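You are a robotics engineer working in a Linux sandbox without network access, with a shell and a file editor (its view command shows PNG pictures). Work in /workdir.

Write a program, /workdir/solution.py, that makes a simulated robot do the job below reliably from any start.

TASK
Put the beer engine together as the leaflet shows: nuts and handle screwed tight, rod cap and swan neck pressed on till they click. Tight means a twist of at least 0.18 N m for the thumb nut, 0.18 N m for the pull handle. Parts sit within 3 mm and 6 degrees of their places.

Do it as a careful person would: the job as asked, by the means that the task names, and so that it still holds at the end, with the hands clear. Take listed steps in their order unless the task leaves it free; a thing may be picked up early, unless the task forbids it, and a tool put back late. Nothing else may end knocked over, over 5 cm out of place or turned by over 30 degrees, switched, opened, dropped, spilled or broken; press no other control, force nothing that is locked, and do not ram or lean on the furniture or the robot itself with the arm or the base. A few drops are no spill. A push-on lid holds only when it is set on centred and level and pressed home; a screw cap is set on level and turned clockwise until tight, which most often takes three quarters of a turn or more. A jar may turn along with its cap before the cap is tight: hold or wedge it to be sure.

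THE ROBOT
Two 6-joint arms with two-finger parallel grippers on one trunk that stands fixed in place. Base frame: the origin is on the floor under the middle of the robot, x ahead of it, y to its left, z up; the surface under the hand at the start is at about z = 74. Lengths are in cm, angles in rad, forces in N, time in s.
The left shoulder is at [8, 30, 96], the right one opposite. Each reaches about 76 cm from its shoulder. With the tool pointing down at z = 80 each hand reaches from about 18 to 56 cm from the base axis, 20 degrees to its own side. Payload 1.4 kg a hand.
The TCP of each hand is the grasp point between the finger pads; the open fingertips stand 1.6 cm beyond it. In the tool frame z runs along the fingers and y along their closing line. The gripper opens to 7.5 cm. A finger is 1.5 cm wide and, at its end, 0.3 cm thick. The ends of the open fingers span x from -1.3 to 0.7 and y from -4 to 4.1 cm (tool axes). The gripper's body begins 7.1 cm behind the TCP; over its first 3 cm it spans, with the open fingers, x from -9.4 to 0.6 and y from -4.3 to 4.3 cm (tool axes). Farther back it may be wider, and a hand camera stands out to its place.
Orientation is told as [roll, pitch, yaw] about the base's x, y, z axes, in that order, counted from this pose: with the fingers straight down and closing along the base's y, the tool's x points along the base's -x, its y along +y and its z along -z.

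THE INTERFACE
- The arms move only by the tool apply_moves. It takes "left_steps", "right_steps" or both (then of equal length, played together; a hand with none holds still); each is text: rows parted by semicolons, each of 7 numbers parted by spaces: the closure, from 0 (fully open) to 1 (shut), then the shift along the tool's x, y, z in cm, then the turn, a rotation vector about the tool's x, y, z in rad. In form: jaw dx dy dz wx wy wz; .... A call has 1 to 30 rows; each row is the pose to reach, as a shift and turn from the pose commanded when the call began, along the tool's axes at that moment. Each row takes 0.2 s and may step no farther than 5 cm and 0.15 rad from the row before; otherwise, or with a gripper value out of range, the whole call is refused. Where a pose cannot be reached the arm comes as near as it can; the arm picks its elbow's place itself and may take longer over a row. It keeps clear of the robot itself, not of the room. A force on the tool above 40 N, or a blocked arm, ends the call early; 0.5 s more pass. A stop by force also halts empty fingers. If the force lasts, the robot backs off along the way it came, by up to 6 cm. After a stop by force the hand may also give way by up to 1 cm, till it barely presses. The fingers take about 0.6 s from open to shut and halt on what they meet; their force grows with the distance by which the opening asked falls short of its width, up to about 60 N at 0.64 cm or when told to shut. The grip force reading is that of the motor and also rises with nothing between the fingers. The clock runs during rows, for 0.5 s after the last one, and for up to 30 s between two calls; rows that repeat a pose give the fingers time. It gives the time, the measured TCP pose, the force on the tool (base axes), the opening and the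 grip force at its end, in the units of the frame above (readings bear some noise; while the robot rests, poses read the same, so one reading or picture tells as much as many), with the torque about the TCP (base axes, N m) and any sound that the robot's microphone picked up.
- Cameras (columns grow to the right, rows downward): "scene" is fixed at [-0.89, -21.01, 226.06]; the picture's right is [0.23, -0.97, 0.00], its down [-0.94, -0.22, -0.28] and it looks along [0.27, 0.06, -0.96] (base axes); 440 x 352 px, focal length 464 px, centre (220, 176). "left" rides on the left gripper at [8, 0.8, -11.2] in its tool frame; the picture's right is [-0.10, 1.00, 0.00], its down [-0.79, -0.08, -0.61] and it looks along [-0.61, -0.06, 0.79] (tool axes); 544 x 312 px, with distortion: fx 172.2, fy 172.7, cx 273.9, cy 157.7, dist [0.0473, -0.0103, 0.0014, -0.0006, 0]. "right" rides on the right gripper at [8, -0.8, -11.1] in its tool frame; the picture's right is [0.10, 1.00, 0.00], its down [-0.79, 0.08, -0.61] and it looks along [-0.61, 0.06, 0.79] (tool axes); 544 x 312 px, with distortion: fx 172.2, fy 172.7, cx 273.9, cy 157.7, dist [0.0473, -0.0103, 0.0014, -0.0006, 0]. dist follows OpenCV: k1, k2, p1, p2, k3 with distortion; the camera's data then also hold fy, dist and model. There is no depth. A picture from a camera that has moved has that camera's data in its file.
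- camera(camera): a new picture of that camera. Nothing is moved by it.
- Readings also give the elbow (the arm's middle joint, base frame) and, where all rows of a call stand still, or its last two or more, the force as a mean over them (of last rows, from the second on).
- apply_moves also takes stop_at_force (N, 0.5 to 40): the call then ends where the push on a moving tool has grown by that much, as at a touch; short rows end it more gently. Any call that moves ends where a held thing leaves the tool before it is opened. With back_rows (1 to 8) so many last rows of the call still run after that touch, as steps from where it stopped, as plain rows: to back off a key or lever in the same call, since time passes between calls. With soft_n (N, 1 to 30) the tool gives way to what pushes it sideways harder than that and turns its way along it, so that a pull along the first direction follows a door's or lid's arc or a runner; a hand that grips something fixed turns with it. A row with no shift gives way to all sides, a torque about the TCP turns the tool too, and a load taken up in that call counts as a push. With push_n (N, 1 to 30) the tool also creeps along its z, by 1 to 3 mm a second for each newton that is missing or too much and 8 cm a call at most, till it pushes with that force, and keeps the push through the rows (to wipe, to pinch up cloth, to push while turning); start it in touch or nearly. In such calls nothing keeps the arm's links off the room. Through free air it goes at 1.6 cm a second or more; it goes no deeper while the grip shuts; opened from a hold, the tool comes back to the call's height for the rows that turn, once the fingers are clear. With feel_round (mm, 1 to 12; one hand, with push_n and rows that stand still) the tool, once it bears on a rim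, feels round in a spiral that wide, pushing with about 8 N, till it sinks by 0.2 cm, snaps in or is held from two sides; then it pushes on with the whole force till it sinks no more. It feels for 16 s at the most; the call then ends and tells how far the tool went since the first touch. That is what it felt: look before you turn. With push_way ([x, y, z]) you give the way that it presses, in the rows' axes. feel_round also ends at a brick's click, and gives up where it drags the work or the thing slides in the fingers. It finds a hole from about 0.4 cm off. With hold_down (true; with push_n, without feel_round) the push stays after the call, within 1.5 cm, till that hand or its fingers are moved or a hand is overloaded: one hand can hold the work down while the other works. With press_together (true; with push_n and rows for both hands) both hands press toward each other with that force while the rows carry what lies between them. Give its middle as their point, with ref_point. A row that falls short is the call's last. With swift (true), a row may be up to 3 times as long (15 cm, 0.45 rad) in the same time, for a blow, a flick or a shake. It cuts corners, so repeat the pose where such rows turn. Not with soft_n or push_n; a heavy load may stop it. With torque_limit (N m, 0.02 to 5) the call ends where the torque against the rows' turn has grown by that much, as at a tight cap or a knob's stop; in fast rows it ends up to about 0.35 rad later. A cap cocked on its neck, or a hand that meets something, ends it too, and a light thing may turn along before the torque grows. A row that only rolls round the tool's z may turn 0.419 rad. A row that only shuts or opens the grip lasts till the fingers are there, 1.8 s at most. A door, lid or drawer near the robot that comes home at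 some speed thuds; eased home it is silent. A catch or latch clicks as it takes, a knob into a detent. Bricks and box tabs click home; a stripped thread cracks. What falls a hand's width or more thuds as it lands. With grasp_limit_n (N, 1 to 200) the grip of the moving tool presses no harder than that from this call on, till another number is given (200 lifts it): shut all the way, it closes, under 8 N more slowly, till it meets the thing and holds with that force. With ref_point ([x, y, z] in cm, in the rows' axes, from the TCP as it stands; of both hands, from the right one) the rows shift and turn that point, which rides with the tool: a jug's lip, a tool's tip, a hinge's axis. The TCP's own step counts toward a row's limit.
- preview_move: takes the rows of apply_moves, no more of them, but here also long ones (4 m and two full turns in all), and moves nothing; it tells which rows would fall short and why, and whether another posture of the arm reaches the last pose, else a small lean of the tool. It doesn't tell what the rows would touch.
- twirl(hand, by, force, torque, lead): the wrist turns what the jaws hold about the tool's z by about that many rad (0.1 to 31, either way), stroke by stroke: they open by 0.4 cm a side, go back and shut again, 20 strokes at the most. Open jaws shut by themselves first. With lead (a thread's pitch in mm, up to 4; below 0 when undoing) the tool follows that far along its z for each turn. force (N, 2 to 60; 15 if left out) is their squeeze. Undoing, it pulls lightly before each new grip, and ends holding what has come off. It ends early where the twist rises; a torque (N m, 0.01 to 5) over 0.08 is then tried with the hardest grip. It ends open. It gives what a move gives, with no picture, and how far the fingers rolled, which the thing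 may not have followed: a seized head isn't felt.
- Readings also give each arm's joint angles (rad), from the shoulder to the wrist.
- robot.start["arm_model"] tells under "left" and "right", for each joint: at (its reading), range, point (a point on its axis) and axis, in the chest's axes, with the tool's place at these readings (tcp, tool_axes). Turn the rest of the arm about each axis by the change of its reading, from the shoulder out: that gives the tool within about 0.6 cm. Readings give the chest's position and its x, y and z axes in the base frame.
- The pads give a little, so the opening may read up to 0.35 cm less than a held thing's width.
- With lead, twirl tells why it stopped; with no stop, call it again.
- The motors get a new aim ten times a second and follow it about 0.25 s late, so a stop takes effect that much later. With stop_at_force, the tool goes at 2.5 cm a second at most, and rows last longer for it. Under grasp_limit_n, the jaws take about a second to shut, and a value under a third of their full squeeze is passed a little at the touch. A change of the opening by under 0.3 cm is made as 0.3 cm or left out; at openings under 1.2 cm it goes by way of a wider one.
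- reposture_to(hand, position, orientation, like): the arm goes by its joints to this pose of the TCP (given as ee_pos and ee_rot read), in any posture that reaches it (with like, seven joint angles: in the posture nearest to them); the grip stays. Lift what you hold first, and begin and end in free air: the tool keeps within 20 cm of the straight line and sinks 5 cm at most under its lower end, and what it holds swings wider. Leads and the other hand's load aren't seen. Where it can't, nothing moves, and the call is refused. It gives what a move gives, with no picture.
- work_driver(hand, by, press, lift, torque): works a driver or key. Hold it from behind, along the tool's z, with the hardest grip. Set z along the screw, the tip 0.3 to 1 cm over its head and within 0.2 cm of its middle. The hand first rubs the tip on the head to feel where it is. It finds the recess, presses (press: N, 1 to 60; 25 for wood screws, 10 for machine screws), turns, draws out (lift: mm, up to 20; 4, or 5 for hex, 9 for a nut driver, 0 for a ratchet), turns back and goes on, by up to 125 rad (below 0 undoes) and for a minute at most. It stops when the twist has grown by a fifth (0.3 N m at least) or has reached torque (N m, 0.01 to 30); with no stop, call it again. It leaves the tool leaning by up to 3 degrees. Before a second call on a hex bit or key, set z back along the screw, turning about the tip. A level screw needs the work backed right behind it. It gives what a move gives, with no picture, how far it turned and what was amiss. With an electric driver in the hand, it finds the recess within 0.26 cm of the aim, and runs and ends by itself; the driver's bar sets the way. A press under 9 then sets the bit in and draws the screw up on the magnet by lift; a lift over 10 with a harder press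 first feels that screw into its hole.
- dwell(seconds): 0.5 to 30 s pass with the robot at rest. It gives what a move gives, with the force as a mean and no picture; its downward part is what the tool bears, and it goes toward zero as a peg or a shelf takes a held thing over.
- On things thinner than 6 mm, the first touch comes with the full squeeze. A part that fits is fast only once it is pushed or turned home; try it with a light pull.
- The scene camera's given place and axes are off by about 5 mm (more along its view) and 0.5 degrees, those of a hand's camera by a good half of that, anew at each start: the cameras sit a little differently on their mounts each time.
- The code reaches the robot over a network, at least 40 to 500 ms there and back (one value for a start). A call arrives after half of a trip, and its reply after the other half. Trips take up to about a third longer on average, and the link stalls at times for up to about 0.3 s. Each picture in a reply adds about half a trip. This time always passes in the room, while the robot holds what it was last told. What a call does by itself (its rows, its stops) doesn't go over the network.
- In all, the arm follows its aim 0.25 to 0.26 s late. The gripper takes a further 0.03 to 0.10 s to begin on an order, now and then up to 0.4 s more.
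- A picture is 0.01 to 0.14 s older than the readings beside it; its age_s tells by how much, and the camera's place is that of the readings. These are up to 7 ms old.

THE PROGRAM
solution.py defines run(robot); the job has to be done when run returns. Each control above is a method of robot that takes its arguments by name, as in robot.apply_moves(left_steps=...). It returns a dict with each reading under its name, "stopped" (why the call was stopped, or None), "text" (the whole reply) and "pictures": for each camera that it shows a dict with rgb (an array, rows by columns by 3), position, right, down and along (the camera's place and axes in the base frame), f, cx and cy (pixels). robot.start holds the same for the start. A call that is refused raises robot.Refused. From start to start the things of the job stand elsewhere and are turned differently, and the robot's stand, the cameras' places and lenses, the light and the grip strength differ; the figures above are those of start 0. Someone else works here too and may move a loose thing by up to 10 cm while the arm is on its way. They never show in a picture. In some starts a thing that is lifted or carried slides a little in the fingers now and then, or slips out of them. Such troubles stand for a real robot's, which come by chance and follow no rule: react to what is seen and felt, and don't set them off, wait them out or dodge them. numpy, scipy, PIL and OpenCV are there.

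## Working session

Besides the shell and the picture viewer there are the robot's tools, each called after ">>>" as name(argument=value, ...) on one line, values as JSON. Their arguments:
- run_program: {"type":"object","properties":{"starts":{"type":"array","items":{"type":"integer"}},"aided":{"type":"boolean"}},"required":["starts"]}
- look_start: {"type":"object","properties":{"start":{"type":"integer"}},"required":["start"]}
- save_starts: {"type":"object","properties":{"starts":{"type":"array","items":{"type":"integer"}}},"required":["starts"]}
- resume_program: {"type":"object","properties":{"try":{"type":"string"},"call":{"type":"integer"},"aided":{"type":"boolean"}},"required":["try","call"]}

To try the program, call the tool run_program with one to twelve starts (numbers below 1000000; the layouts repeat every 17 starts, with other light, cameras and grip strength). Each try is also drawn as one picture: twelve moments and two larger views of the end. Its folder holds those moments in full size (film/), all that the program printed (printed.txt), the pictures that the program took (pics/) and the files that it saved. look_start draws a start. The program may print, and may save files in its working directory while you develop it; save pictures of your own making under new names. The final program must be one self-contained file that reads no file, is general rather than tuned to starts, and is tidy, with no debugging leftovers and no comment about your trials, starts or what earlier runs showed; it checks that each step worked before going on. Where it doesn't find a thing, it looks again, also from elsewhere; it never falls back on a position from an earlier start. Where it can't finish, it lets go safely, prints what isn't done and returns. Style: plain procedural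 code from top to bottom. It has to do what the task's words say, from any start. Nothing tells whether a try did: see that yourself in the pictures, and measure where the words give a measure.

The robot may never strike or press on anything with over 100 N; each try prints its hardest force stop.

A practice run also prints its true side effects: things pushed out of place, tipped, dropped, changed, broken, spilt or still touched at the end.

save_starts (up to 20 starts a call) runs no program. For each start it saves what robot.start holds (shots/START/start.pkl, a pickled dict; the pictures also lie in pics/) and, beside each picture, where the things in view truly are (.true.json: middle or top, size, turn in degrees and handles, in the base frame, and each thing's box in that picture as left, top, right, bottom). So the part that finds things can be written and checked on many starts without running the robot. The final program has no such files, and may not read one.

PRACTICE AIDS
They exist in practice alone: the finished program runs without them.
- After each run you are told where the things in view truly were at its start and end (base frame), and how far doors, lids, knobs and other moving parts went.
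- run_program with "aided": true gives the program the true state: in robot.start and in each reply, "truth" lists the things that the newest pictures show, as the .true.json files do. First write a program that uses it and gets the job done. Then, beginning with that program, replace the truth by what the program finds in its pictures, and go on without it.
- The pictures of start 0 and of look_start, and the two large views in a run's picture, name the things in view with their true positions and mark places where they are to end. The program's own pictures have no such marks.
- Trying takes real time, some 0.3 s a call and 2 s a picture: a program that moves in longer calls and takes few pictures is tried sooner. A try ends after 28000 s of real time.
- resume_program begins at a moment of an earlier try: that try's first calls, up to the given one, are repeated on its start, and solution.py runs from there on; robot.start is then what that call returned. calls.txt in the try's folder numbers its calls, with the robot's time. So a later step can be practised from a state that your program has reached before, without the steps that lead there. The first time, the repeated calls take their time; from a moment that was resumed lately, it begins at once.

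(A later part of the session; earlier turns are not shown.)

```bash
cd /workdir && cat src/85_seat.py src/86_finish.py
```

```text
# ---------------------------------------------------------------- seating parts

def named(name):
    return next((thing for thing in world.things if thing.name == name), None)


def target(step, move, gap):
    """The pose of the part when it is the gap short of its seat, for one or many gaps."""
    off = np.zeros(3)
    if step.support and np.max(gap) > step.guided:
        off = (carry(step.support.T, [step.mate]) - carry(world.engine @ step.support.seat, [step.mate]))[0] * (1, 1, 0)
    return pose(off + move.aside + np.multiply.outer(gap, way_out(step))) @ move.place


def hold_at(arm, place):
    """The tool pose that puts the held part at a pose."""
    return place @ inverse(arm.load.in_hand)


def gap_of(step, move, T=None):
    """How far a pose of the part is from the seat; without a pose, by the arm's readings."""
    T = now(move.arm) @ move.arm.load.in_hand if T is None else T
    return (T - move.place)[:3, 3] @ way_out(step)


def choose_stand(part, step, move):
    """Picks how the hand will stand at the seat, by how the part truly sits in it."""
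    G, widths, worth = held_grips(part)
    score, tools, backs = seat_stands(move.arm, part, step, G, widths)
    score *= worth * (length((G - G[0])[:, :3, 3]) < 0.5) * (pace(G, G[0]) < 4)
    if score.max() <= 0:
        raise Trouble(f"the {part.name} sits badly in the hand")
    best = np.unravel_index(score.argmax(), score.shape)
    move.place, move.back, move.aside = tools[best] @ inverse(G[best[1]]), backs[best], np.zeros(3)


def bring(part, step, move):
    """Carries the part to before its seat and posts the other hand as a watcher."""
    arm, first = move.arm, step.entries[0]
    check_load(arm)
    arm.stand = arm.base
    choose_stand(part, step, move)
    hovers = first + np.array([1.5, 1.2, 0.9, 0.6])
    hover = hovers[np.argmax(slack(arm, angles(arm, hold_at(arm, target(step, move, hovers)))) > 0.02)]
    places = target(step, move, [first, 0, hover])
    tools = hold_at(arm, places)
    travel(arm, tools[2])
    swept = [turned(tools[1], places[1], angle) for angle in np.arange(1, step.sweep, 5) * 5 * DEG]
    post_watcher(other(arm), part, places[:2], [*tools, pose(move.back) @ tools[1], *swept])
    check_load(arm)
    measure(arm, step.support, afresh=True)
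    move.in_hand = part.in_hand


def line_up(step, move, gap, within=0.12, rounds=3):
    """Brings the held part straight before its seat, by what both cameras show.

    It always comes in along the way to the seat, so that the joints' friction acts as it will further on.
    """
    arm = move.arm
    for gain in (0.9, 0.6, 0.6, 0.6)[:rounds]:
        goals = hold_at(arm, target(step, move, gap + np.array([0.4, 0.25, 0.1, 0])))
        send(arm, np.concatenate([straight(now(arm), goals[0], 0.8), goals]))
        learn_lag(arm, goals[-1], gain)
        measure(arm, step.support)
        error = miss(arm.load.T, target(step, move, gap))
        if length(np.cross(error[:3], way_out(step))) < within and length(error[3:]) < 0.025:
            return


def advance(step, move, gap, most):
    """Moves the held part along its way until the readings put it at the gap, or the most force does not move it.

    A part that sticks is moved on by force, as aiming far ahead of it would bend the wrist and cock the part.
    """
    arm, way = move.arm, -way_out(step)
    (soft, strength), here = softness(arm, way), gap_of(step, move)
    told, bearing, force, gone = here, arm.bearing, arm.bearing, 0.3
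    while here > gap + 0.08 and not world.clicked:
        goal = max(here - np.clip(0.25 + gone, 0.25, 0.7), gap)
        limit = max(min(most, strength) - (here - goal) / soft, 0)
        force, rows = min(force, limit), int(abs(told - goal) / 0.16) + 2
        send(arm, hold_at(arm, target(step, move, np.linspace(told, goal, rows)[1:])),
             np.outer(np.linspace(bearing, force, rows)[1:], way))
        gone, here, told, bearing = here - gap_of(step, move), gap_of(step, move), goal, force
        if gone < 0.08 and force > limit - 1:
            return
        force = max(force + 0.8 * (here - goal) / soft + 2.3 * (gone < 0.08), 0)


def seen_gap(part, step, move):
    """Measures the gap in new pictures, as the readings miss how the arm bends and the part slides under a push."""
    measure(move.arm, step.support, bearing=True)
    return gap_of(step, move, part.T)


def enter(part, step, move, entry):
    """Tries with light touches, on a spiral round the aim, until the part has found the hole or peg at this gap."""
    pitch = 0.07 + 0.035 * any(failed is move for failed in part.failures)
    for attempt in range(14):
        move.aside = (world.engine @ step.seat @ spin(EZ, 2.4 * attempt))[:3, 0] * pitch * (np.sign(attempt) + np.sqrt(attempt))
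        line_up(step, move, entry + 0.3, rounds=2 if attempt else 3)
        if pace(inverse(part.in_hand), inverse(move.in_hand)) > 3.5:
            raise Trouble(f"the {part.name} has turned in the hand")
        for most in (7 + attempt / 4, 14, 21, 28)[:4 if step.tight else 2]:
            advance(step, move, max(entry - 0.9, -0.15), most)
            gap = seen_gap(part, step, move)
            if gap < max(entry - 0.5, step.home) or world.clicked:
                return gap
            if gap > entry - 0.25:
                break
        if attempt > 3 and not part.sure:
            break
    raise Trouble(f"the {part.name} does not find its way in")


def insert(part, step, move):
    """Leads the part past each place where it has to enter, and on till it is home; gives the gap that is left."""
    move.arm.way_back = (step.entries[0] + 1) * way_out(step)
    gap = enter(part, step, move, step.entries[0])
    for entry in step.entries[1:]:
        advance(step, move, entry + 0.7, 10)
        gap = enter(part, step, move, entry)
    for most in (10, 18, 26, 26, 32, 32)[:6 if step.tight else 3]:
        if not world.clicked and (gap > step.home * (0.65 if step.tight else 1) or most == 10 and step.finish is release):
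            with suppress(Trouble):
                advance(step, move, gap_of(step, move) - max(gap, 0) - 0.3, most)
            gap = seen_gap(part, step, move)
    if gap > step.home + 0.5 * step.pressed and not world.clicked:
        raise Trouble(f"the {part.name} does not go home")
    return gap


def check_seat(part):
    """Finds a part that was let go at its seat with both cameras; it may sit askew."""
    sights = seat_sights([look(arm) for arm in world.arms], part)
    found = fit(sights, part.shape, part.T, part.T @ pose(part.kind.middle), (0.12, 0.12, 0.22, 0.03, 0.03, 0.03), 5, True)
    askew = fit(sights, part.shape, part.T, part.T, (0.25, 0.25, 0.5, 0.13, 0.13, 0.06), 8, True)
    found = askew if askew.score > found.score + 0.18 else found
    part.T = found.T
    return found


# ---------------------------------------------------------------- making parts fast

PITCH, STROKE_LOSS, LOOSE, TIGHT = 0.1, 6 * DEG, 0.12, 0.3


def release(part, step, move):
    """Eases the push on a seated part, all but a little on a tight one, and lets go of it."""
    glide(move.arm, hold_at(move.arm, target(step, move, gap_of(step, move, part.T) - 0.3 * step.tight)))
    let_go(move.arm, move, step.wider)


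def hook(part, step, move):
    """Draws the ring's low side against the boss, lowers its high side past the boss's rim and lets it fall."""
    arm, drawn = move.arm, pose(-0.28 * unit(move.place[:3, 2] * (1, 1, 0))) @ move.place
    level = pose(drawn[:3, 3] - 0.3 * EZ, upright_to(drawn[:3, 2]).T @ drawn[:3, :3])
    tools = hold_at(arm, between(drawn, level, np.linspace(0, 0.85, 6)))
    free = np.cumprod(ease(arm, shift(z=0.6) @ tools, move.width + step.wider, obstacles()) > 0)
    send(arm, np.concatenate([straight(now(arm), tools[0], 0.1), tools[:free.sum()]]))
    let_go(arm, move, step.wider)


def tamp(part):
    """Strokes the ring's high side down with the shut fingers, best laid across its wall, for as long as it sits askew."""
    arm, seat = part.move.arm, world.engine @ part.seat
    aside, swing, tilt = (a.ravel() * DEG for a in np.meshgrid(range(-40, 41, 10), range(0, 360, 15), range(10, 70, 5)))
    for out in (2.82, 2.72, 2.9):
        part.T = seat
        off, part.T = inverse(seat) @ check_seat(part).T, seat
        if off[2, 3] < 0.3 and off[2, 2] > np.cos(6 * DEG) or length(off[:2, 3]) > 0.8:
            return
        tips = pose(np.outer(0.3 * np.maximum(np.sin(swing), 0), EY)) @ pose([[(0, out, 3.4)], [(0, out, 2.7)], [(0, out + 0.1, 1)]])
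        strokes = (seat @ spin(EZ, np.arctan2(off[0, 2], -off[1, 2]) + aside) @ tips
                   @ spin(EZ, swing) @ spin(EY, -tilt) @ pose(axes=DOWN) @ shift(-0.47, 0, -1.55))
        score = np.min([ease(arm, shift(z=0.1) @ tools, 0, obstacles(part), 0.35) for tools in strokes], 0)
        if score.max() <= 0:
            break
        above, near, down = strokes[:, np.argmax(score * np.cos(aside) * (1.3 + np.sin(swing)))]
        set_jaws(arm, 0)
        travel(arm, above)
        arm.way_back = 2.5 * EZ
        find_hand(arm, CAMERA_PLAY, part)
        glide(arm, near, 0.3)
        learn_lag(arm, near, 0.7)
        send(arm, between(near, down, np.linspace(0, 1, 12)), np.outer(np.maximum(np.linspace(-2, 3, 12), 0), -EZ))
        back_off(arm)
    part.doubts += 1


def press(part, step, move):
    """Presses the held part on, straight and ever harder, until it clicks. The wrist may give out at the hardest pushes."""
    arm, way, across = move.arm, -way_out(step), np.zeros(3)
    goal = hold_at(arm, target(step, move, gap_of(step, move, part.T) - 0.2))
    for force in range(11, 39, 3):
        if not world.clicked:
            with suppress(Trouble):
                send(arm, [goal] * 2, force * way + across)
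                across += 0.5 * (arm.force - (arm.force @ way) * way)
    if not world.clicked:
        raise Trouble(f"the {part.name} does not click")
    seen_gap(part, step, move)
    release(part, step, move)


def hand_at(move, angle):
    """The tool round a threaded part, after one or many clockwise turns."""
    return turned(move.place @ shift(z=0.15) @ move.G, move.place, angle)


def turning_arc(part, move):
    """The turns between which the open hand keeps clear."""
    turns = np.arange(-10, 76, 2.5) * DEG
    free = ease(move.arm, hand_at(move, turns), move.width + 0.7, obstacles(part))
    blocked = free < min(0.45, 0.8 * free[4])
    turns = turns[~blocked & (np.cumsum(blocked) == np.cumsum(blocked)[4])]
    return turns[0], max(turns[-1], turns[0] + 12 * DEG)


def start_thread(part, step, move):
    """Sets the held part on its thread, gives it a first turn and opens the hand round it."""
    arm = move.arm
    advance(step, move, gap_of(step, move) - 0.5, 8)
    tool = hold_at(arm, target(step, move, seen_gap(part, step, move)))
    move.place, move.held, arm.load, arm.way_back = target(step, move, 0), arm.width, None, move.back
    send(arm, turned(tool, move.place, np.arange(0, turning_arc(part, move)[1], 4 * DEG)))
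    set_jaws(arm, move.width + 0.6)


def wind(part, move, way):
    """Turns a part by about this way down its thread, in light strokes; ends open."""
    sense, angle = np.sign(way), abs(way) / PITCH * 2 * np.pi
    start, end = turning_arc(part, move)[::int(sense)]
    count = int(angle / (abs(end - start) - STROKE_LOSS)) + 1
    forth = np.linspace(start, start + sense * (angle / count + STROKE_LOSS), int(abs(end - start) / 0.14) + 2)
    stroke = np.r_[forth[-2::-1], start - 0.01 * sense, forth[1:], forth[-1] + 0.01 * sense]
    wide, shut = 1 - (move.width + 0.6) / OPEN, 1 - (move.held - 0.17) / OPEN
    jaws, each = np.r_[[wide] * (len(forth) - 1), [shut] * len(forth), wide], max(30 // len(stroke), 1)
    glide(move.arm, hand_at(move, forth[-1]))
    for done in range(0, count, each):
        repeats = min(each, count - done)
        send(move.arm, hand_at(move, np.tile(stroke, repeats)), jaws=np.tile(jaws, repeats), grasp_limit_n=200)
        learn_lag(move.arm, hand_at(move, stroke[-1]), 0.3)
    part.T = shift(z=-way) @ part.T


def thread_gap(part, move):
    """How far a part on its thread still is from its seat."""
    found = check_seat(part)
    off = inverse(move.place) @ found.T
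    if found.score < 0.08 or length(off[:2, 3]) > 0.6 or off[2, 2] < np.cos(9 * DEG):
        raise Trouble(f"the {part.name} is not on its thread")
    part.T = move.place @ shift(z=off[2, 3])
    return off[2, 3]


def run_down(part, move):
    """Turns a part down its thread until it is nearly seated."""
    gap = thread_gap(part, move)
    for _ in range(int(gap / 0.15) + 3):
        way = min(gap - LOOSE, 0.2)
        if way > 0.025:
            wind(part, move, way)
            gap = (gap - way + thread_gap(part, move)) / 2
    if gap > LOOSE + 0.2:
        part.doubts += 1
        raise Trouble(f"the {part.name} does not run down its thread")


def tighten(part, move, torque):
    """Turns a part with the hardest grip until it stands up to the torque right at the start of a stroke."""
    arm, (start, end) = move.arm, turning_arc(part, move)
    for _ in range(int(25 / (end - start)) + 3):
        glide(arm, hand_at(move, start))
        settle(arm, hand_at(move, start), 0.1, 1)
        set_jaws(arm, 0, grasp_limit_n=200)
        if arm.width < move.held - 0.5:
            raise Trouble(f"the hand missed the {part.name}")
        before = now(arm)
        tight = (send(arm, hand_at(move, start + np.arange(1, 6) * 1.2 * DEG), torque_limit=torque)["stopped"]
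                 or send(arm, hand_at(move, np.arange(start + 7 * DEG, end, 2 * DEG)[:30]), torque_limit=0.8 * torque)["stopped"]
                 and abs(miss(before, now(arm))[5]) < 10 * DEG)
        set_jaws(arm, move.width + 0.6)
        if tight:
            return
    raise Trouble(f"the {part.name} does not get tight")


def leave(move):
    """Takes the open hand off a threaded part."""
    glide(move.arm, hand_at(move, 0))
    back_off(move.arm)
    resync(move.arm)


def reach_for(part, move):
    """Brings the open hand back round a threaded part, and the other hand to where it sees it."""
    arm, tool = move.arm, hand_at(move, 0)
    arm.stand = arm.base
    travel(arm, pose(move.back) @ tool, min(move.width + 0.8, OPEN))
    post_watcher(other(arm), part, part.T[None], [*hand_at(move, np.linspace(*turning_arc(part, move), 4)), now(arm)])
    arm.way_back = move.back
    for share, play in ((0.4, None), (0, CAMERA_PLAY)):
        find_hand(arm, play, part)
        glide(arm, pose(share * move.back) @ tool, 0.7)
        learn_lag(arm, pose(share * move.back) @ tool, 0.7)


def screw(part, torque=0):
    """Runs a part down its thread, and tightens it if a torque is given; ends with the hand round it."""
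    if part.move.arm.way_back is None:
        reach_for(part, part.move)
    run_down(part, part.move)
    if torque:
        tighten(part, part.move, torque)


def screw_loosely(part):
    """Runs the first nut down to just above the head, which it would lever up if it bore on it alone."""
    screw(part)
    head = named("cylinder head")
    dip, head.T = -(inverse(world.engine) @ check_seat(head).T)[2, 1], world.engine @ head.seat
    if dip > 1.5 * DEG:
        wind(part, part.move, -0.8 * dip - 0.05)
    leave(part.move)


def screw_pair(part):
    """Makes the second nut snug, then tightens the first and the second in turn."""
    first = next(thing for thing in world.things if thing.name == part.name and thing is not part)
    for nut, torque in ((part, 0.4 * TIGHT), (first, TIGHT), (part, TIGHT)):
        screw(nut, torque)
        leave(nut.move)


def screw_tight(part):
    screw(part, TIGHT)
    leave(part.move)


def spout_angle(part):
    """How far the swan neck is turned on its seat, by pictures from several sides."""
    part.T = seat = world.engine @ part.seat
    part.T = fit(seat_sights(close_views(part), part), part.shape, seat, seat, (0.06, 0.06, 0.1, 0.008, 0.008, 0.08), 8, True).T
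    return heading(inverse(seat) @ part.T)


def aim_spout(part):
    """Turns the swan neck on its seat until the spout stands over the middle of the drip catcher."""
    move = part.move
    for _ in range(4):
        angle = spout_angle(part)
        if abs(angle) < 2.7 * DEG:
            return
        reach_for(part, move)
        set_jaws(move.arm, 0, grasp_limit_n=part.kind.squeeze)
        send(move.arm, hand_at(move, np.linspace(0, angle + np.sign(angle) * DEG, 8)), torque_limit=0.6)
        let_go(move.arm, move, 0.8)
    part.doubts += 2
    raise Trouble(f"the {part.name} points past the drip catcher")
```

```bash
cd /workdir && cat src/30_vision.py src/40_models.py
```

```text
# ---------------------------------------------------------------- pictures

def smoothed(rgb):
    return cv2.GaussianBlur(rgb.astype("f4"), (0, 0), 0.7) + 8


def prepare(picture):
    """A picture with its lens, its told pose and its colour gradients."""
    tone = 16 * np.sqrt(smoothed(picture["rgb"]))
    gx = cv2.Scharr(tone, -1, 1, 0, scale=1 / 32)
    gy = cv2.Scharr(tone, -1, 0, 1, scale=1 / 32)
    xx, xy, yy = (gx * gx).sum(2), (gx * gy).sum(2), (gy * gy).sum(2)
    grain = float(np.percentile(xx + yy, 35))
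    slant = np.dstack([xx - yy, 2 * xy]) / (xx + yy + 8 * grain + 3)[..., None]
    axes = Rotation.from_matrix(np.stack([picture[k] for k in ("right", "down", "along")], 1)).as_matrix()
    return SimpleNamespace(
        rgb=picture["rgb"], gx=np.int16(64 * gx), gy=np.int16(64 * gy), grain=grain, slant=slant,
        size=np.array(tone.shape[1::-1]), T=pose(picture["position"], axes),
        focal=np.float32([picture["f"], picture.get("fy", picture["f"])]),
        centre=np.float32([picture["cx"], picture["cy"]]) - 0.5, dist=np.float32(picture.get("dist", np.zeros(5))))


def lens(view, local):
    """Pixels of points given in the camera's frame; points out of sight land far outside."""
    z = np.maximum(local[..., 2], 1e-3)
    x, y = local[..., 0] / z, local[..., 1] / z
    r = x * x + y * y
    k1, k2, p1, p2, k3 = view.dist
    gain = 1 + r * (k1 + r * (k2 + r * k3))
    bent = np.stack([x * gain + 2 * p1 * x * y + p2 * (r + 2 * x * x),
                     y * gain + p1 * (r + 2 * y * y) + 2 * p2 * x * y], -1)
    return np.where((r < 3.6)[..., None], bent * view.focal + view.centre, -999)


def project(view, points):
    camera = view.T.astype(points.dtype)
    return lens(view, (points - camera[:3, 3]) @ camera[:3, :3])


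def inside(view, pixels, border=2):
    return np.all((pixels >= border) & (pixels <= view.size - 1 - border), -1)


def sample(image, pixels):
    """Image values at pixels given as rows x columns x 2."""
    return cv2.remap(image, pixels.astype("f4"), None, cv2.INTER_LINEAR)


def seen_edges(view, body, T, cover=None):
    """The edge points of a shape that this view shows: index, place, pixel and normal in the picture."""
    eye = view.T[:3, 3]
    points, tangents, real = outline(body, carry(inverse(T), [eye])[0])
    points, tangents = carry(T, points), tangents @ T[:3, :3].T
    pixels = project(view, points)
    run = project(view, points + 0.02 * tangents) - pixels
    depth = length(points - eye)
    keep = np.flatnonzero(real & inside(view, pixels, 3) & (length(run) * depth > 0.006 * view.focal[0]))
    if len(keep):
        hits = first_hits(gather([(body, T)]), eye, points[keep], -0.02).min(0)
        if cover is not None:
            hits = np.minimum(hits, first_hits(cover, eye, points[keep], 0.1).min(0) + 0.25 / depth[keep])
        keep = keep[hits > 1 - 0.03 / depth[keep]]
    return keep, points[keep], pixels[keep], unit(run[keep]) @ np.array([[0, 1], [-1, 0]])


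def find_edges(view, pixels, normals, reach):
    """Looks along each normal for the picture's edge; gives its offset in pixels and a weight."""
    offsets = np.arange(-np.ceil(2 * reach) - 1, np.ceil(2 * reach) + 2) / 2
    tangents = normals @ np.array([[0, 1], [-1, 0]])
    spots = pixels[:, None] + offsets[:, None] * normals[:, None]
    gx, gy = (sum(sample(g, spots + s * tangents[:, None]) / 192 for s in (-1, 0, 1)) for g in (view.gx, view.gy))
    across = np.sum((gx * normals[:, :1, None] + gy * normals[:, 1:, None]) ** 2, 2)
    along = np.sum((gx * tangents[:, :1, None] + gy * tangents[:, 1:, None]) ** 2, 2)
    power = np.sqrt(across)
    left, middle, right = power[:, :-2], power[:, 1:-1], power[:, 2:]
    clear = (np.maximum(across - 3 * along, 0) / (across + 5 * view.grain + 3))[:, 1:-1]
    merit = clear * ((middle >= left) & (middle > right)) * middle ** 0.3 * np.exp(-(offsets[1:-1] / reach) ** 2)
    pick = np.arange(len(pixels)), merit.argmax(1)
    curve = np.minimum(left - 2 * middle + right, -1e-6)[pick]
    found = offsets[1:-1][pick[1]] + np.clip(0.25 * (left - right)[pick] / curve, -0.25, 0.25)
    return found, clear[pick] * (merit[pick] > 0)


def pixel_slopes(view, points, pixels, frame):
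    """How the pixels move with a shift and turn of the points in the frame's axes (n x 2 x 6)."""
    axes = frame[:3, :3].T
    moves = np.concatenate([np.broadcast_to(axes[:, None], (3,) + points.shape),
                            np.cross(axes[:, None], points - frame[:3, 3])])
    return np.moveaxis(project(view, points + 1e-4 * moves) - pixels, 0, -1) / 1e-4


def agreement(view, pixels, normals, blur=0.0):
    """How well the picture's edges run across the normals at these pixels, from -1 to 1 each."""
    field = cv2.GaussianBlur(view.slant, (0, 0), blur) if blur else view.slant
    doubled = np.stack([normals[..., 0] ** 2 - normals[..., 1] ** 2, 2 * normals[..., 0] * normals[..., 1]], -1)
    return np.sum(sample(field, pixels) * doubled, -1)


def moved(T, frame, step):
    """A pose after a shift and turn that are given in the frame."""
    return frame @ twist(step) @ inverse(frame) @ T


def refine(pairs, frame, start, reaches):
    """Moves shapes onto the edges of pictures by robust least squares.

    Each pair is a view, the solids that may hide things in it, a shape, its pose and its play. The
    unknowns x have a standard normal prior, and move the shape against that view by play @ x in the frame.
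    """
    x = np.array(start, float)
    for reach in reaches:
        rows = [np.zeros((0, len(x) + 3))]
        for number, (view, cover, body, T, play) in enumerate(pairs):
            _, points, pixels, normals = seen_edges(view, body, moved(T, frame, play @ x), cover)
            if len(points):
                slope = pixel_slopes(view, points, pixels, frame @ pose((play @ x)[:3]))
                rows.append(np.column_stack([np.einsum("ni,nij->nj", normals, slope) @ play,
                                             *find_edges(view, pixels, normals, reach), [number] * len(points)]))
        rows = np.vstack(rows)
        A, (offsets, clear, owner), step = rows[:, :-3], rows[:, -3:].T, 0 * x
        for scale in (0.7 * reach, 0.45 * reach, 0.3 * reach):
            weights = 0.6 * clear / (1 + ((offsets - A @ step) / scale) ** 2) ** 2 / max(1, reach / 2) ** 2
            known = A.T @ (A * weights[:, None]) + np.eye(len(x))
            step = np.linalg.solve(known, A.T @ (weights * offsets) - x)
        x += step
    support = np.bincount(owner.astype(int), clear * np.exp(-((offsets - A @ step) / 0.9) ** 2), len(pairs))
    counts = np.bincount(owner.astype(int), minlength=len(pairs))
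    return SimpleNamespace(x=x, doubt=np.linalg.inv(known), counts=counts, scores=support / (counts + 8),
                           count=counts.sum(), score=support.sum() / (counts.sum() + 8))


def ray_play(view, body, T, frame):
    """A shift along the sight line that stands for the doubt about how large a shape looks."""
    way = carry(T, [body.edges[:, :3].mean(0)])[0] - view.T[:3, 3]
    return np.r_[0.07 * way @ frame[:3, :3] / np.ptp(body.edges[:, :3], axis=0).max(), 0, 0, 0]


def fit(sights, body, T, frame, play, tries=3, loose=False):
    """Searches the prior's range for the pose that suits the (view, cover) pairs best and refines it.

    A loose fit does not trust the shape's apparent size. The result holds the play that is left.
    """
    play = np.diag(play)[:, np.array(play) > 0] if np.ndim(play) == 1 else play
    n, seen = play.shape[1], []
    for view, cover in sights:
        _, points, pixels, normals = seen_edges(view, body, T, cover)
        thin = slice(None, None, len(points) // 250 + 1)
        if len(points):
            seen.append((view, points[thin], normals[thin],
                         pixel_slopes(view, points[thin], pixels[thin], frame) @ play))
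    starts = [np.zeros(n)]
    sway = max([np.median(length(np.einsum("ni,nij->nj", normals, slope))) for _, _, normals, slope in seen] + [0])
    if sway > 0.8 and tries > 1:
        chance = np.random.default_rng(0)
        crowd = chance.normal(0, 1.2, (900, n))
        for blur, scatter in ((min(sway / 4, 3), 0.4), (min(sway / 8, 2), 0.2), (0.7, 0)):
            moves = moved(np.eye(4), frame, crowd @ play.T)
            merit = np.hstack([agreement(view, project(view, carry(moves, points)), normals, blur)
                               for view, points, normals, _ in seen]).mean(1)
            best = crowd[np.argsort(-merit * np.exp(-0.01 * np.sum(crowd ** 2, 1)))[:60]]
            crowd = np.vstack([best, np.repeat(best, 12, 0) + chance.normal(0, scatter, (720, n))])
        for x in best:
            apart = [np.sqrt(np.mean((seen[0][3] @ (x - other)) ** 2)) for other in starts[1:]]
            if len(starts) < tries and min(apart + [9]) > 1.5:
                starts.append(x)
    pairs = [(view, cover, body, T, np.hstack([play, np.outer(ray_play(view, body, T, frame), loose * own)]))
             for (view, cover), own in zip(sights, np.eye(len(sights)))]
    found = max((refine(pairs, frame, np.r_[x, np.zeros(len(sights))], (4, 2.5, 1.6)) for x in starts),
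                key=lambda f: f.score * np.exp(-0.01 * f.x @ f.x))
    found = refine(pairs, frame, found.x, (1.6, 1.4))
    found.T, found.play = moved(T, frame, play @ found.x[:n]), play @ np.linalg.cholesky(found.doubt[:n, :n])
    return found


# ---------------------------------------------------------------- the things of the job

WHITE, RED, BLUE, GREEN, BRASS, BLACK, STEEL, GLASS, WOOD, MAROON, GREY, MOTLEY = range(12)
SIDEWAYS = spin(EX, 90 * DEG)
ROUND = spin(EZ, np.arange(72) * 5 * DEG)
POST, STUD, OUTLET, TRAY = 8.55, 4.33, -4.57, -11.35


def loop(corners):
    return [line(a, b) for a, b in zip(corners, corners[1:] + corners[:1])]


def base_shape():
    post = shift(POST)
    solids = (box(-17.45, 12.48, -5.91, 5.91, 0, 2.07, MAROON) + disc(2.25, 2.07, 3.52, STEEL, bore=0.6)
              + box(-2.51, 2.51, -2.27, 2.27, 2.07, 2.93, BRASS, post)
              + box(-2.15, 2.15, -1.87, 1.87, 2.93, 13.4, BLACK, post)
              + box(-19.77, -17.45, -1.09, 1.09, 0, 0.2, BRASS) + box(12.48, 14.8, -1.09, 1.09, 0, 0.2, BRASS))
    marks = loop([(0, -5.96, 0.29), (6.5, -5.96, 0.29), (6.5, -5.96, 1.57), (0, -5.96, 1.57)])
    for side in (-1, 1):
        solids += disc(0.3, 2.07, 12.65, STEEL, shift(y=side * STUD))
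        solids += box(-1.98, 1.98, side * 1.29, side * 1.98, 13.4, 15.91, BRASS, post)
        marks += [circle(0.49, shift(POST, side * y, 14.74) @ SIDEWAYS) for y in (1.29, 1.98)]
        for end in (-1, 1):
            corner = shift(TRAY + end * 5.15, side * 2.91)
            solids += box(0, end * 0.3, side * 0.3, -side * 1.37, 2.07, 2.69, BRASS, corner)
            solids += box(0, -end * 1.37, 0, side * 0.3, 2.07, 2.69, BRASS, corner)
    return shape(solids, marks)


def head_shape():
    solids = (box(-2.79, 2.79, -5.5, 5.5, 0.4, 1.5, BLACK) + box(-3.7, -2.79, -1.08, 1.08, 0.4, 1.5, BLACK)
              + disc(2.25, 0, 0.4, BLACK, rims=(1, 0)) + disc(1.19, 0.42, 2.58, BRASS, shift(OUTLET), bore=0.6))
    holes = [circle(0.76, shift(z=1.5))] + [circle(0.36, shift(0, side * STUD, 1.5)) for side in (-1, 1)]
    return shape(solids, holes)


def rocker_shape():
    solids = (box(-2.15, 2.15, -1.2, 1.2, 0, 2.35, STEEL) + box(-9.75, -2.15, -0.98, 0.98, 0, 0.88, STEEL)
              + box(-0.73, 0.73, -0.73, 0.73, 2.35, 3.49, STEEL) + disc(0.27, 3.49, 5.13, STEEL))
    holes = [circle(0.46, shift(0, side * 1.2, 1.33) @ SIDEWAYS) for side in (-1, 1)]
    return shape(solids, holes + [circle(0.39, shift(-POST, 0, 0.88))])


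def neck_shape():
    bow = [(3.26 * np.cos(a) - 3.26, 0, 12.82 + 3.26 * np.sin(a)) for a in np.linspace(0, np.pi, 11)]
    return shape(disc(0.84, 1.55, 3.42, STEEL) + pipe([(0, 0, 3.42)] + bow + [(-6.5, 0, 9.6)], 0.41, STEEL)
                 + disc(0.7, 8.25, 9.6, WHITE, shift(-6.5)) + disc(0.51, 0, 1.57, STEEL))


def clip_shape():
    rims = [circle(r, shift(0, y, 4.45) @ SIDEWAYS, 1.14) for r, y in ((3.46, -2.85), (3.46, -3.19), (3.2, -3.22))]
    square = loop([(-0.81, -0.81, 1.13), (0.81, -0.81, 1.13), (0.81, 0.81, 1.13), (-0.81, 0.81, 1.13)])
    oval = [s for z, r in ((3.75, 3.2), (4.45, 3.43), (5.15, 3.2))
            for y0, y1, colour in ((2.85, 3.1, BRASS), (3.1, 3.19, GREEN))
            for s in disc(r, y0, y1, colour, shift(z=z) @ SIDEWAYS)]
    return shape(disc(1.5, 0, 1.13, BRASS) + box(-1, 1, -3.19, -1.1, 0, 1.13, BRASS), rims + square, oval)


def handle_shape():
    grip = [(1.13, 4.0), (1.09, 6.2), (1.46, 9.8), (1.82, 13.5), (1.41, 16.5)]
    knob = [(0.6, 17.45), (0.88, 18.15), (0.7, 18.7), (0.3, 19.0)]
    return shape(disc(1.48, 0, 2.05, BRASS, top=1.65) + disc(1.65, 2.05, 2.68, BRASS, top=1.18, rims=(0, 1))
                 + disc(1.18, 2.68, 4.0, BRASS, top=1.34, rims=(0, 1)) + lathe(grip, BLACK)
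                 + disc(1.43, 16.5, 16.9, BRASS) + lathe(knob, BRASS))


def board_shape():
    rails = [s for x in (-8.2, -5) for s in box(x - 0.3, x + 0.3, -3.4, 3.4, 2, 2.78, WOOD)]
    return shape(box(-11, 11, -6, 6, 0, 2, WOOD) + rails + box(0, 3, 0.7, 1.5, 2, 2.37, WOOD))


def tipped(*angles):
    """The directions that point up in a round part that is tipped by these degrees."""
    return [np.array([np.sin(a * DEG), 0, np.cos(a * DEG)]) for a in angles]


def on_axis(*heights):
    return [(0, 0, z) for z in heights]


def resting(body, ups):
    """The poses in which a shape touches the ground with each of these directions pointing up."""
    rests = pose(axes=[upright_to(up).T for up in ups])
    rests[:, 2, 3] = -carry(rests, outline(body, 1e3 * EY)[0])[..., 2].min(1)
    return rests


def model(body, sites, ups, spins=ROUND, squeeze=40, weight=0, rolls=()):
    """A kind of part.

    Sites are the places to grip it: closing line, width, worth and points. Ups are the directions
    that may point up when it lies on the table. Spins are the turns that leave it looking the same.
    Rolls are the widths of the grips in which it may turn about its own z.
    """
    sides = outline(body, 1e3 * EY)[0]
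    return SimpleNamespace(shape=body, sites=sites, rests=resting(body, ups), spins=spins, squeeze=squeeze, weight=weight,
                           rolls=rolls, grips={}, middle=(sides.min(0) + sides.max(0)) / 2, span=np.ptp(sides, axis=0))


KINDS = {
    "sealing ring": model(
        shape(disc(2.9, 0, 0.5, RED, bore=2.37)),
        [(EY, 0.53, 1, [(0, y, z) for y in (-2.635, 2.635) for z in (0.55, 0.7, 0.85)])], tipped(0), squeeze=15),
    "inlet poppet": model(
        shape(disc(0.57, 0, 1.17, WHITE) + disc(1.4, 1.17, 1.52, WHITE) + disc(0.64, 1.52, 2.65, WHITE)),
        [(EY, 1.28, 1, on_axis(2.3, 2.55, 2.8)), (EY, 2.8, 0.4, on_axis(1.3, 1.6, 2)), (EY, 1.12, 0.8, on_axis(0, 0.4))],
        tipped(0, 54, 90, 124, 180), squeeze=25),
    "pump cylinder": model(
        shape(disc(2.72, 0, 7.5, GLASS, bore=2.33)),
        [(EY, 5.44, 1, on_axis(1, 2.5, 4, 5, 6, 6.8))], tipped(0, 90), squeeze=25),
    "piston": model(
        shape(disc(2.25, 0, 1.77, WHITE) + disc(2.25, 1.77, 2.15, BLACK) + disc(2.25, 2.15, 2.5, WHITE)
              + disc(0.48, 2.5, 9.69, STEEL) + disc(0.33, 9.69, 12, STEEL)),
        [(EY, 0.96, 1, on_axis(4.5, 6, 7.5, 8.5)), (EY, 0.66, 0.7, on_axis(11.2))], tipped(0, 101, 90), squeeze=55),
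    "cylinder head": model(
        head_shape(),
        [(EX, 5.58, 1, [(0, y, z) for y in (-4.2, -3.2, -2.4, 2.4, 3.2, 4.2) for z in (0.5, 0.9, 1.3)]),
         (EZ, 1.1, 0.6, [(x, y, 0.95) for x in (-2, 0, 2) for y in (-4.5, -3.3, 3.3, 4.5)])],
        [EZ, unit(np.array([-0.15, 0, -1])), -EX, EY, -EY], ROUND[:1], 55),
    "thumb nut": model(
        shape(disc(0.78, 0, 0.47, BRASS) + disc(1.3, 0.47, 1.58, BRASS, bore=0.28)),
        [(EY, 2.6, 1, on_axis(0.3, 0.7, 1.0, 1.3, 1.6))], tipped(0, 90, 180)),
    "gland bush": model(
        shape(disc(0.7, 0, 0.98, BLUE, bore=0.52) + disc(1.2, 0.98, 2.19, BLUE, bore=0.52)),
        [(EY, 2.4, 1, on_axis(0.8, 1.2, 1.6, 2.0))], tipped(0, 90, 180)),
    "rocker arm": model(
        rocker_shape(),
        [(EX, 1.46, 0.8, on_axis(3.0, 3.5, 3.8)), (EX, 4.3, 1, on_axis(1.6, 2.0, 2.4)),
         (EY, 2.4, 1, on_axis(1.2, 1.8)), (EY, 1.96, 0.7, [(-3.8, 0, z) for z in (0.4, 1.0)]),
         (EZ, 0.88, 0.6, [(-3.8, y, 0.44) for y in (-0.3, 0.3)])],
        [EZ, EY, -EY], ROUND[:1], 55),
    "rod cap": model(
        shape(disc(0.92, 0, 1.45, RED) + disc(0.92, 1.45, 1.8, RED, top=0.36, rims=(0, 0))),
        [(EY, 1.84, 1, on_axis(0.4, 0.8, 1.1, 1.4))], tipped(0, 90, 160), squeeze=55),
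    "pivot pin": model(
        shape(disc(0.39, 0, 4.35, STEEL) + disc(0.83, 4.35, 6.16, BRASS)),
        [(EY, 1.64, 1, on_axis(5.0, 5.4, 5.8)), (EY, 0.78, 0.4, on_axis(2.6))], tipped(90, 84, 180)),
    "drip catcher": model(
        shape(box(-5, 5, -2.8, 2.8, 0, 1.95, STEEL)),
        [(EY, 5.6, 1, [(x, 0, z) for x in (-3.5, -2, 0, 2, 3.5) for z in (1.3, 1.9)]),
         (EZ, 1.95, 0.6, [(x, y, 0.97) for x in (-3, 0, 3) for y in (-2, 2)])],
        [EZ, EY, -EY], ROUND[::36], 55),
    "swan neck": model(
        neck_shape(),  # Best gripped so that the hand's own camera sees which way the spout points.
        [(ROUND[a // 5, :3, 0], 0.82, worth * {0: 0.3, 15: 0.6, 30: 1}.get(a, 0.12), on_axis(z))
         for a in range(0, 180, 15) for z, worth in ((6, 0.6), (8.5, 1), (11, 0.5))],
        [EY, -EY], ROUND[:1], 55, rolls=(0.82,)),
    "pump clip": model(
        clip_shape(),
        [(EY, 0.34, 1, [(x, -3.02, z) for x, z in ((0, 6.9), (-1.6, 6.3), (1.6, 6.3), (-2.2, 4.7), (2.2, 4.7))]),
         (EX, 6.86, 0.25, [(0, -1.7, z) for z in (2.9, 3.4, 3.9, 4.4)]), (EX, 3.0, 0.5, on_axis(0.6, 1.2))],
        [EZ, EY, unit(np.array([0, -0.85, -0.5]))], ROUND[:1], rolls=(3.0, 6.86)),
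    "pull handle": model(
        handle_shape(), [(EY, 3.64, 1, on_axis(13.4)), (EY, 2.88, 0.6, on_axis(16.7)), (EY, 3.3, 0.6, on_axis(1.4))],
        tipped(0, 89), squeeze=55, weight=3.8),
}
FIRM = ("cylinder head", "thumb nut", "gland bush", "rocker arm", "rod cap", "pivot pin")
BASE = base_shape()
PEG_BOARD = board_shape()
PARTS_BLOCK = shape(box(-10, 10, -7.5, 7.5, 0, 2, WOOD))
SHEET = spin(EX, -27 * DEG)
# Other things: what shows of each, and the room that it takes. The leaflet is told by its foot against the table.
BYSTANDERS = [("leaflet", shape([], loop(list(carry(SHEET, [(-21, 0, 0), (21, 0, 0), (21, 0, 29.7), (-21, 0, 29.7)]))),
                                box(-21, 21, 0.1, 0.6, 0.8, 6, WHITE, SHEET) + box(-21, 21, -3, -0.8, 0.1, 0.3, GREY)),
               shape([], unseen=box(-21.5, 21.5, -0.4, 1, -1, 30, MOTLEY, SHEET) + box(-18, 18, 4, 19, 0, 7, MOTLEY))),
              ("tin", shape(disc(3.6, 0, 10.2, RED)), shape(disc(3.9, 0, 10.5, MOTLEY)))]
# What each holder holds: the part, its pose on the holder, and how deep it is sunk in it.
HOLDERS = [("parts block", PARTS_BLOCK, [("swan neck", shift(6.15, 4, 0.25), 1.8)]),
           ("peg board", PEG_BOARD, [("sealing ring", shift(-6.5, 0, 2.78), 0), ("pull handle", shift(7.5, 2, 2.15), 1.4),
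                                     ("pivot pin", shift(1.55, 1.85, 2.85) @ SIDEWAYS, 0)])]
LOOSE_PARTS = ("cylinder head", "drip catcher", "pump clip", "piston", "thumb nut", "thumb nut", "gland bush", "rod cap",
               "inlet poppet", "rocker arm", "pump cylinder")
```

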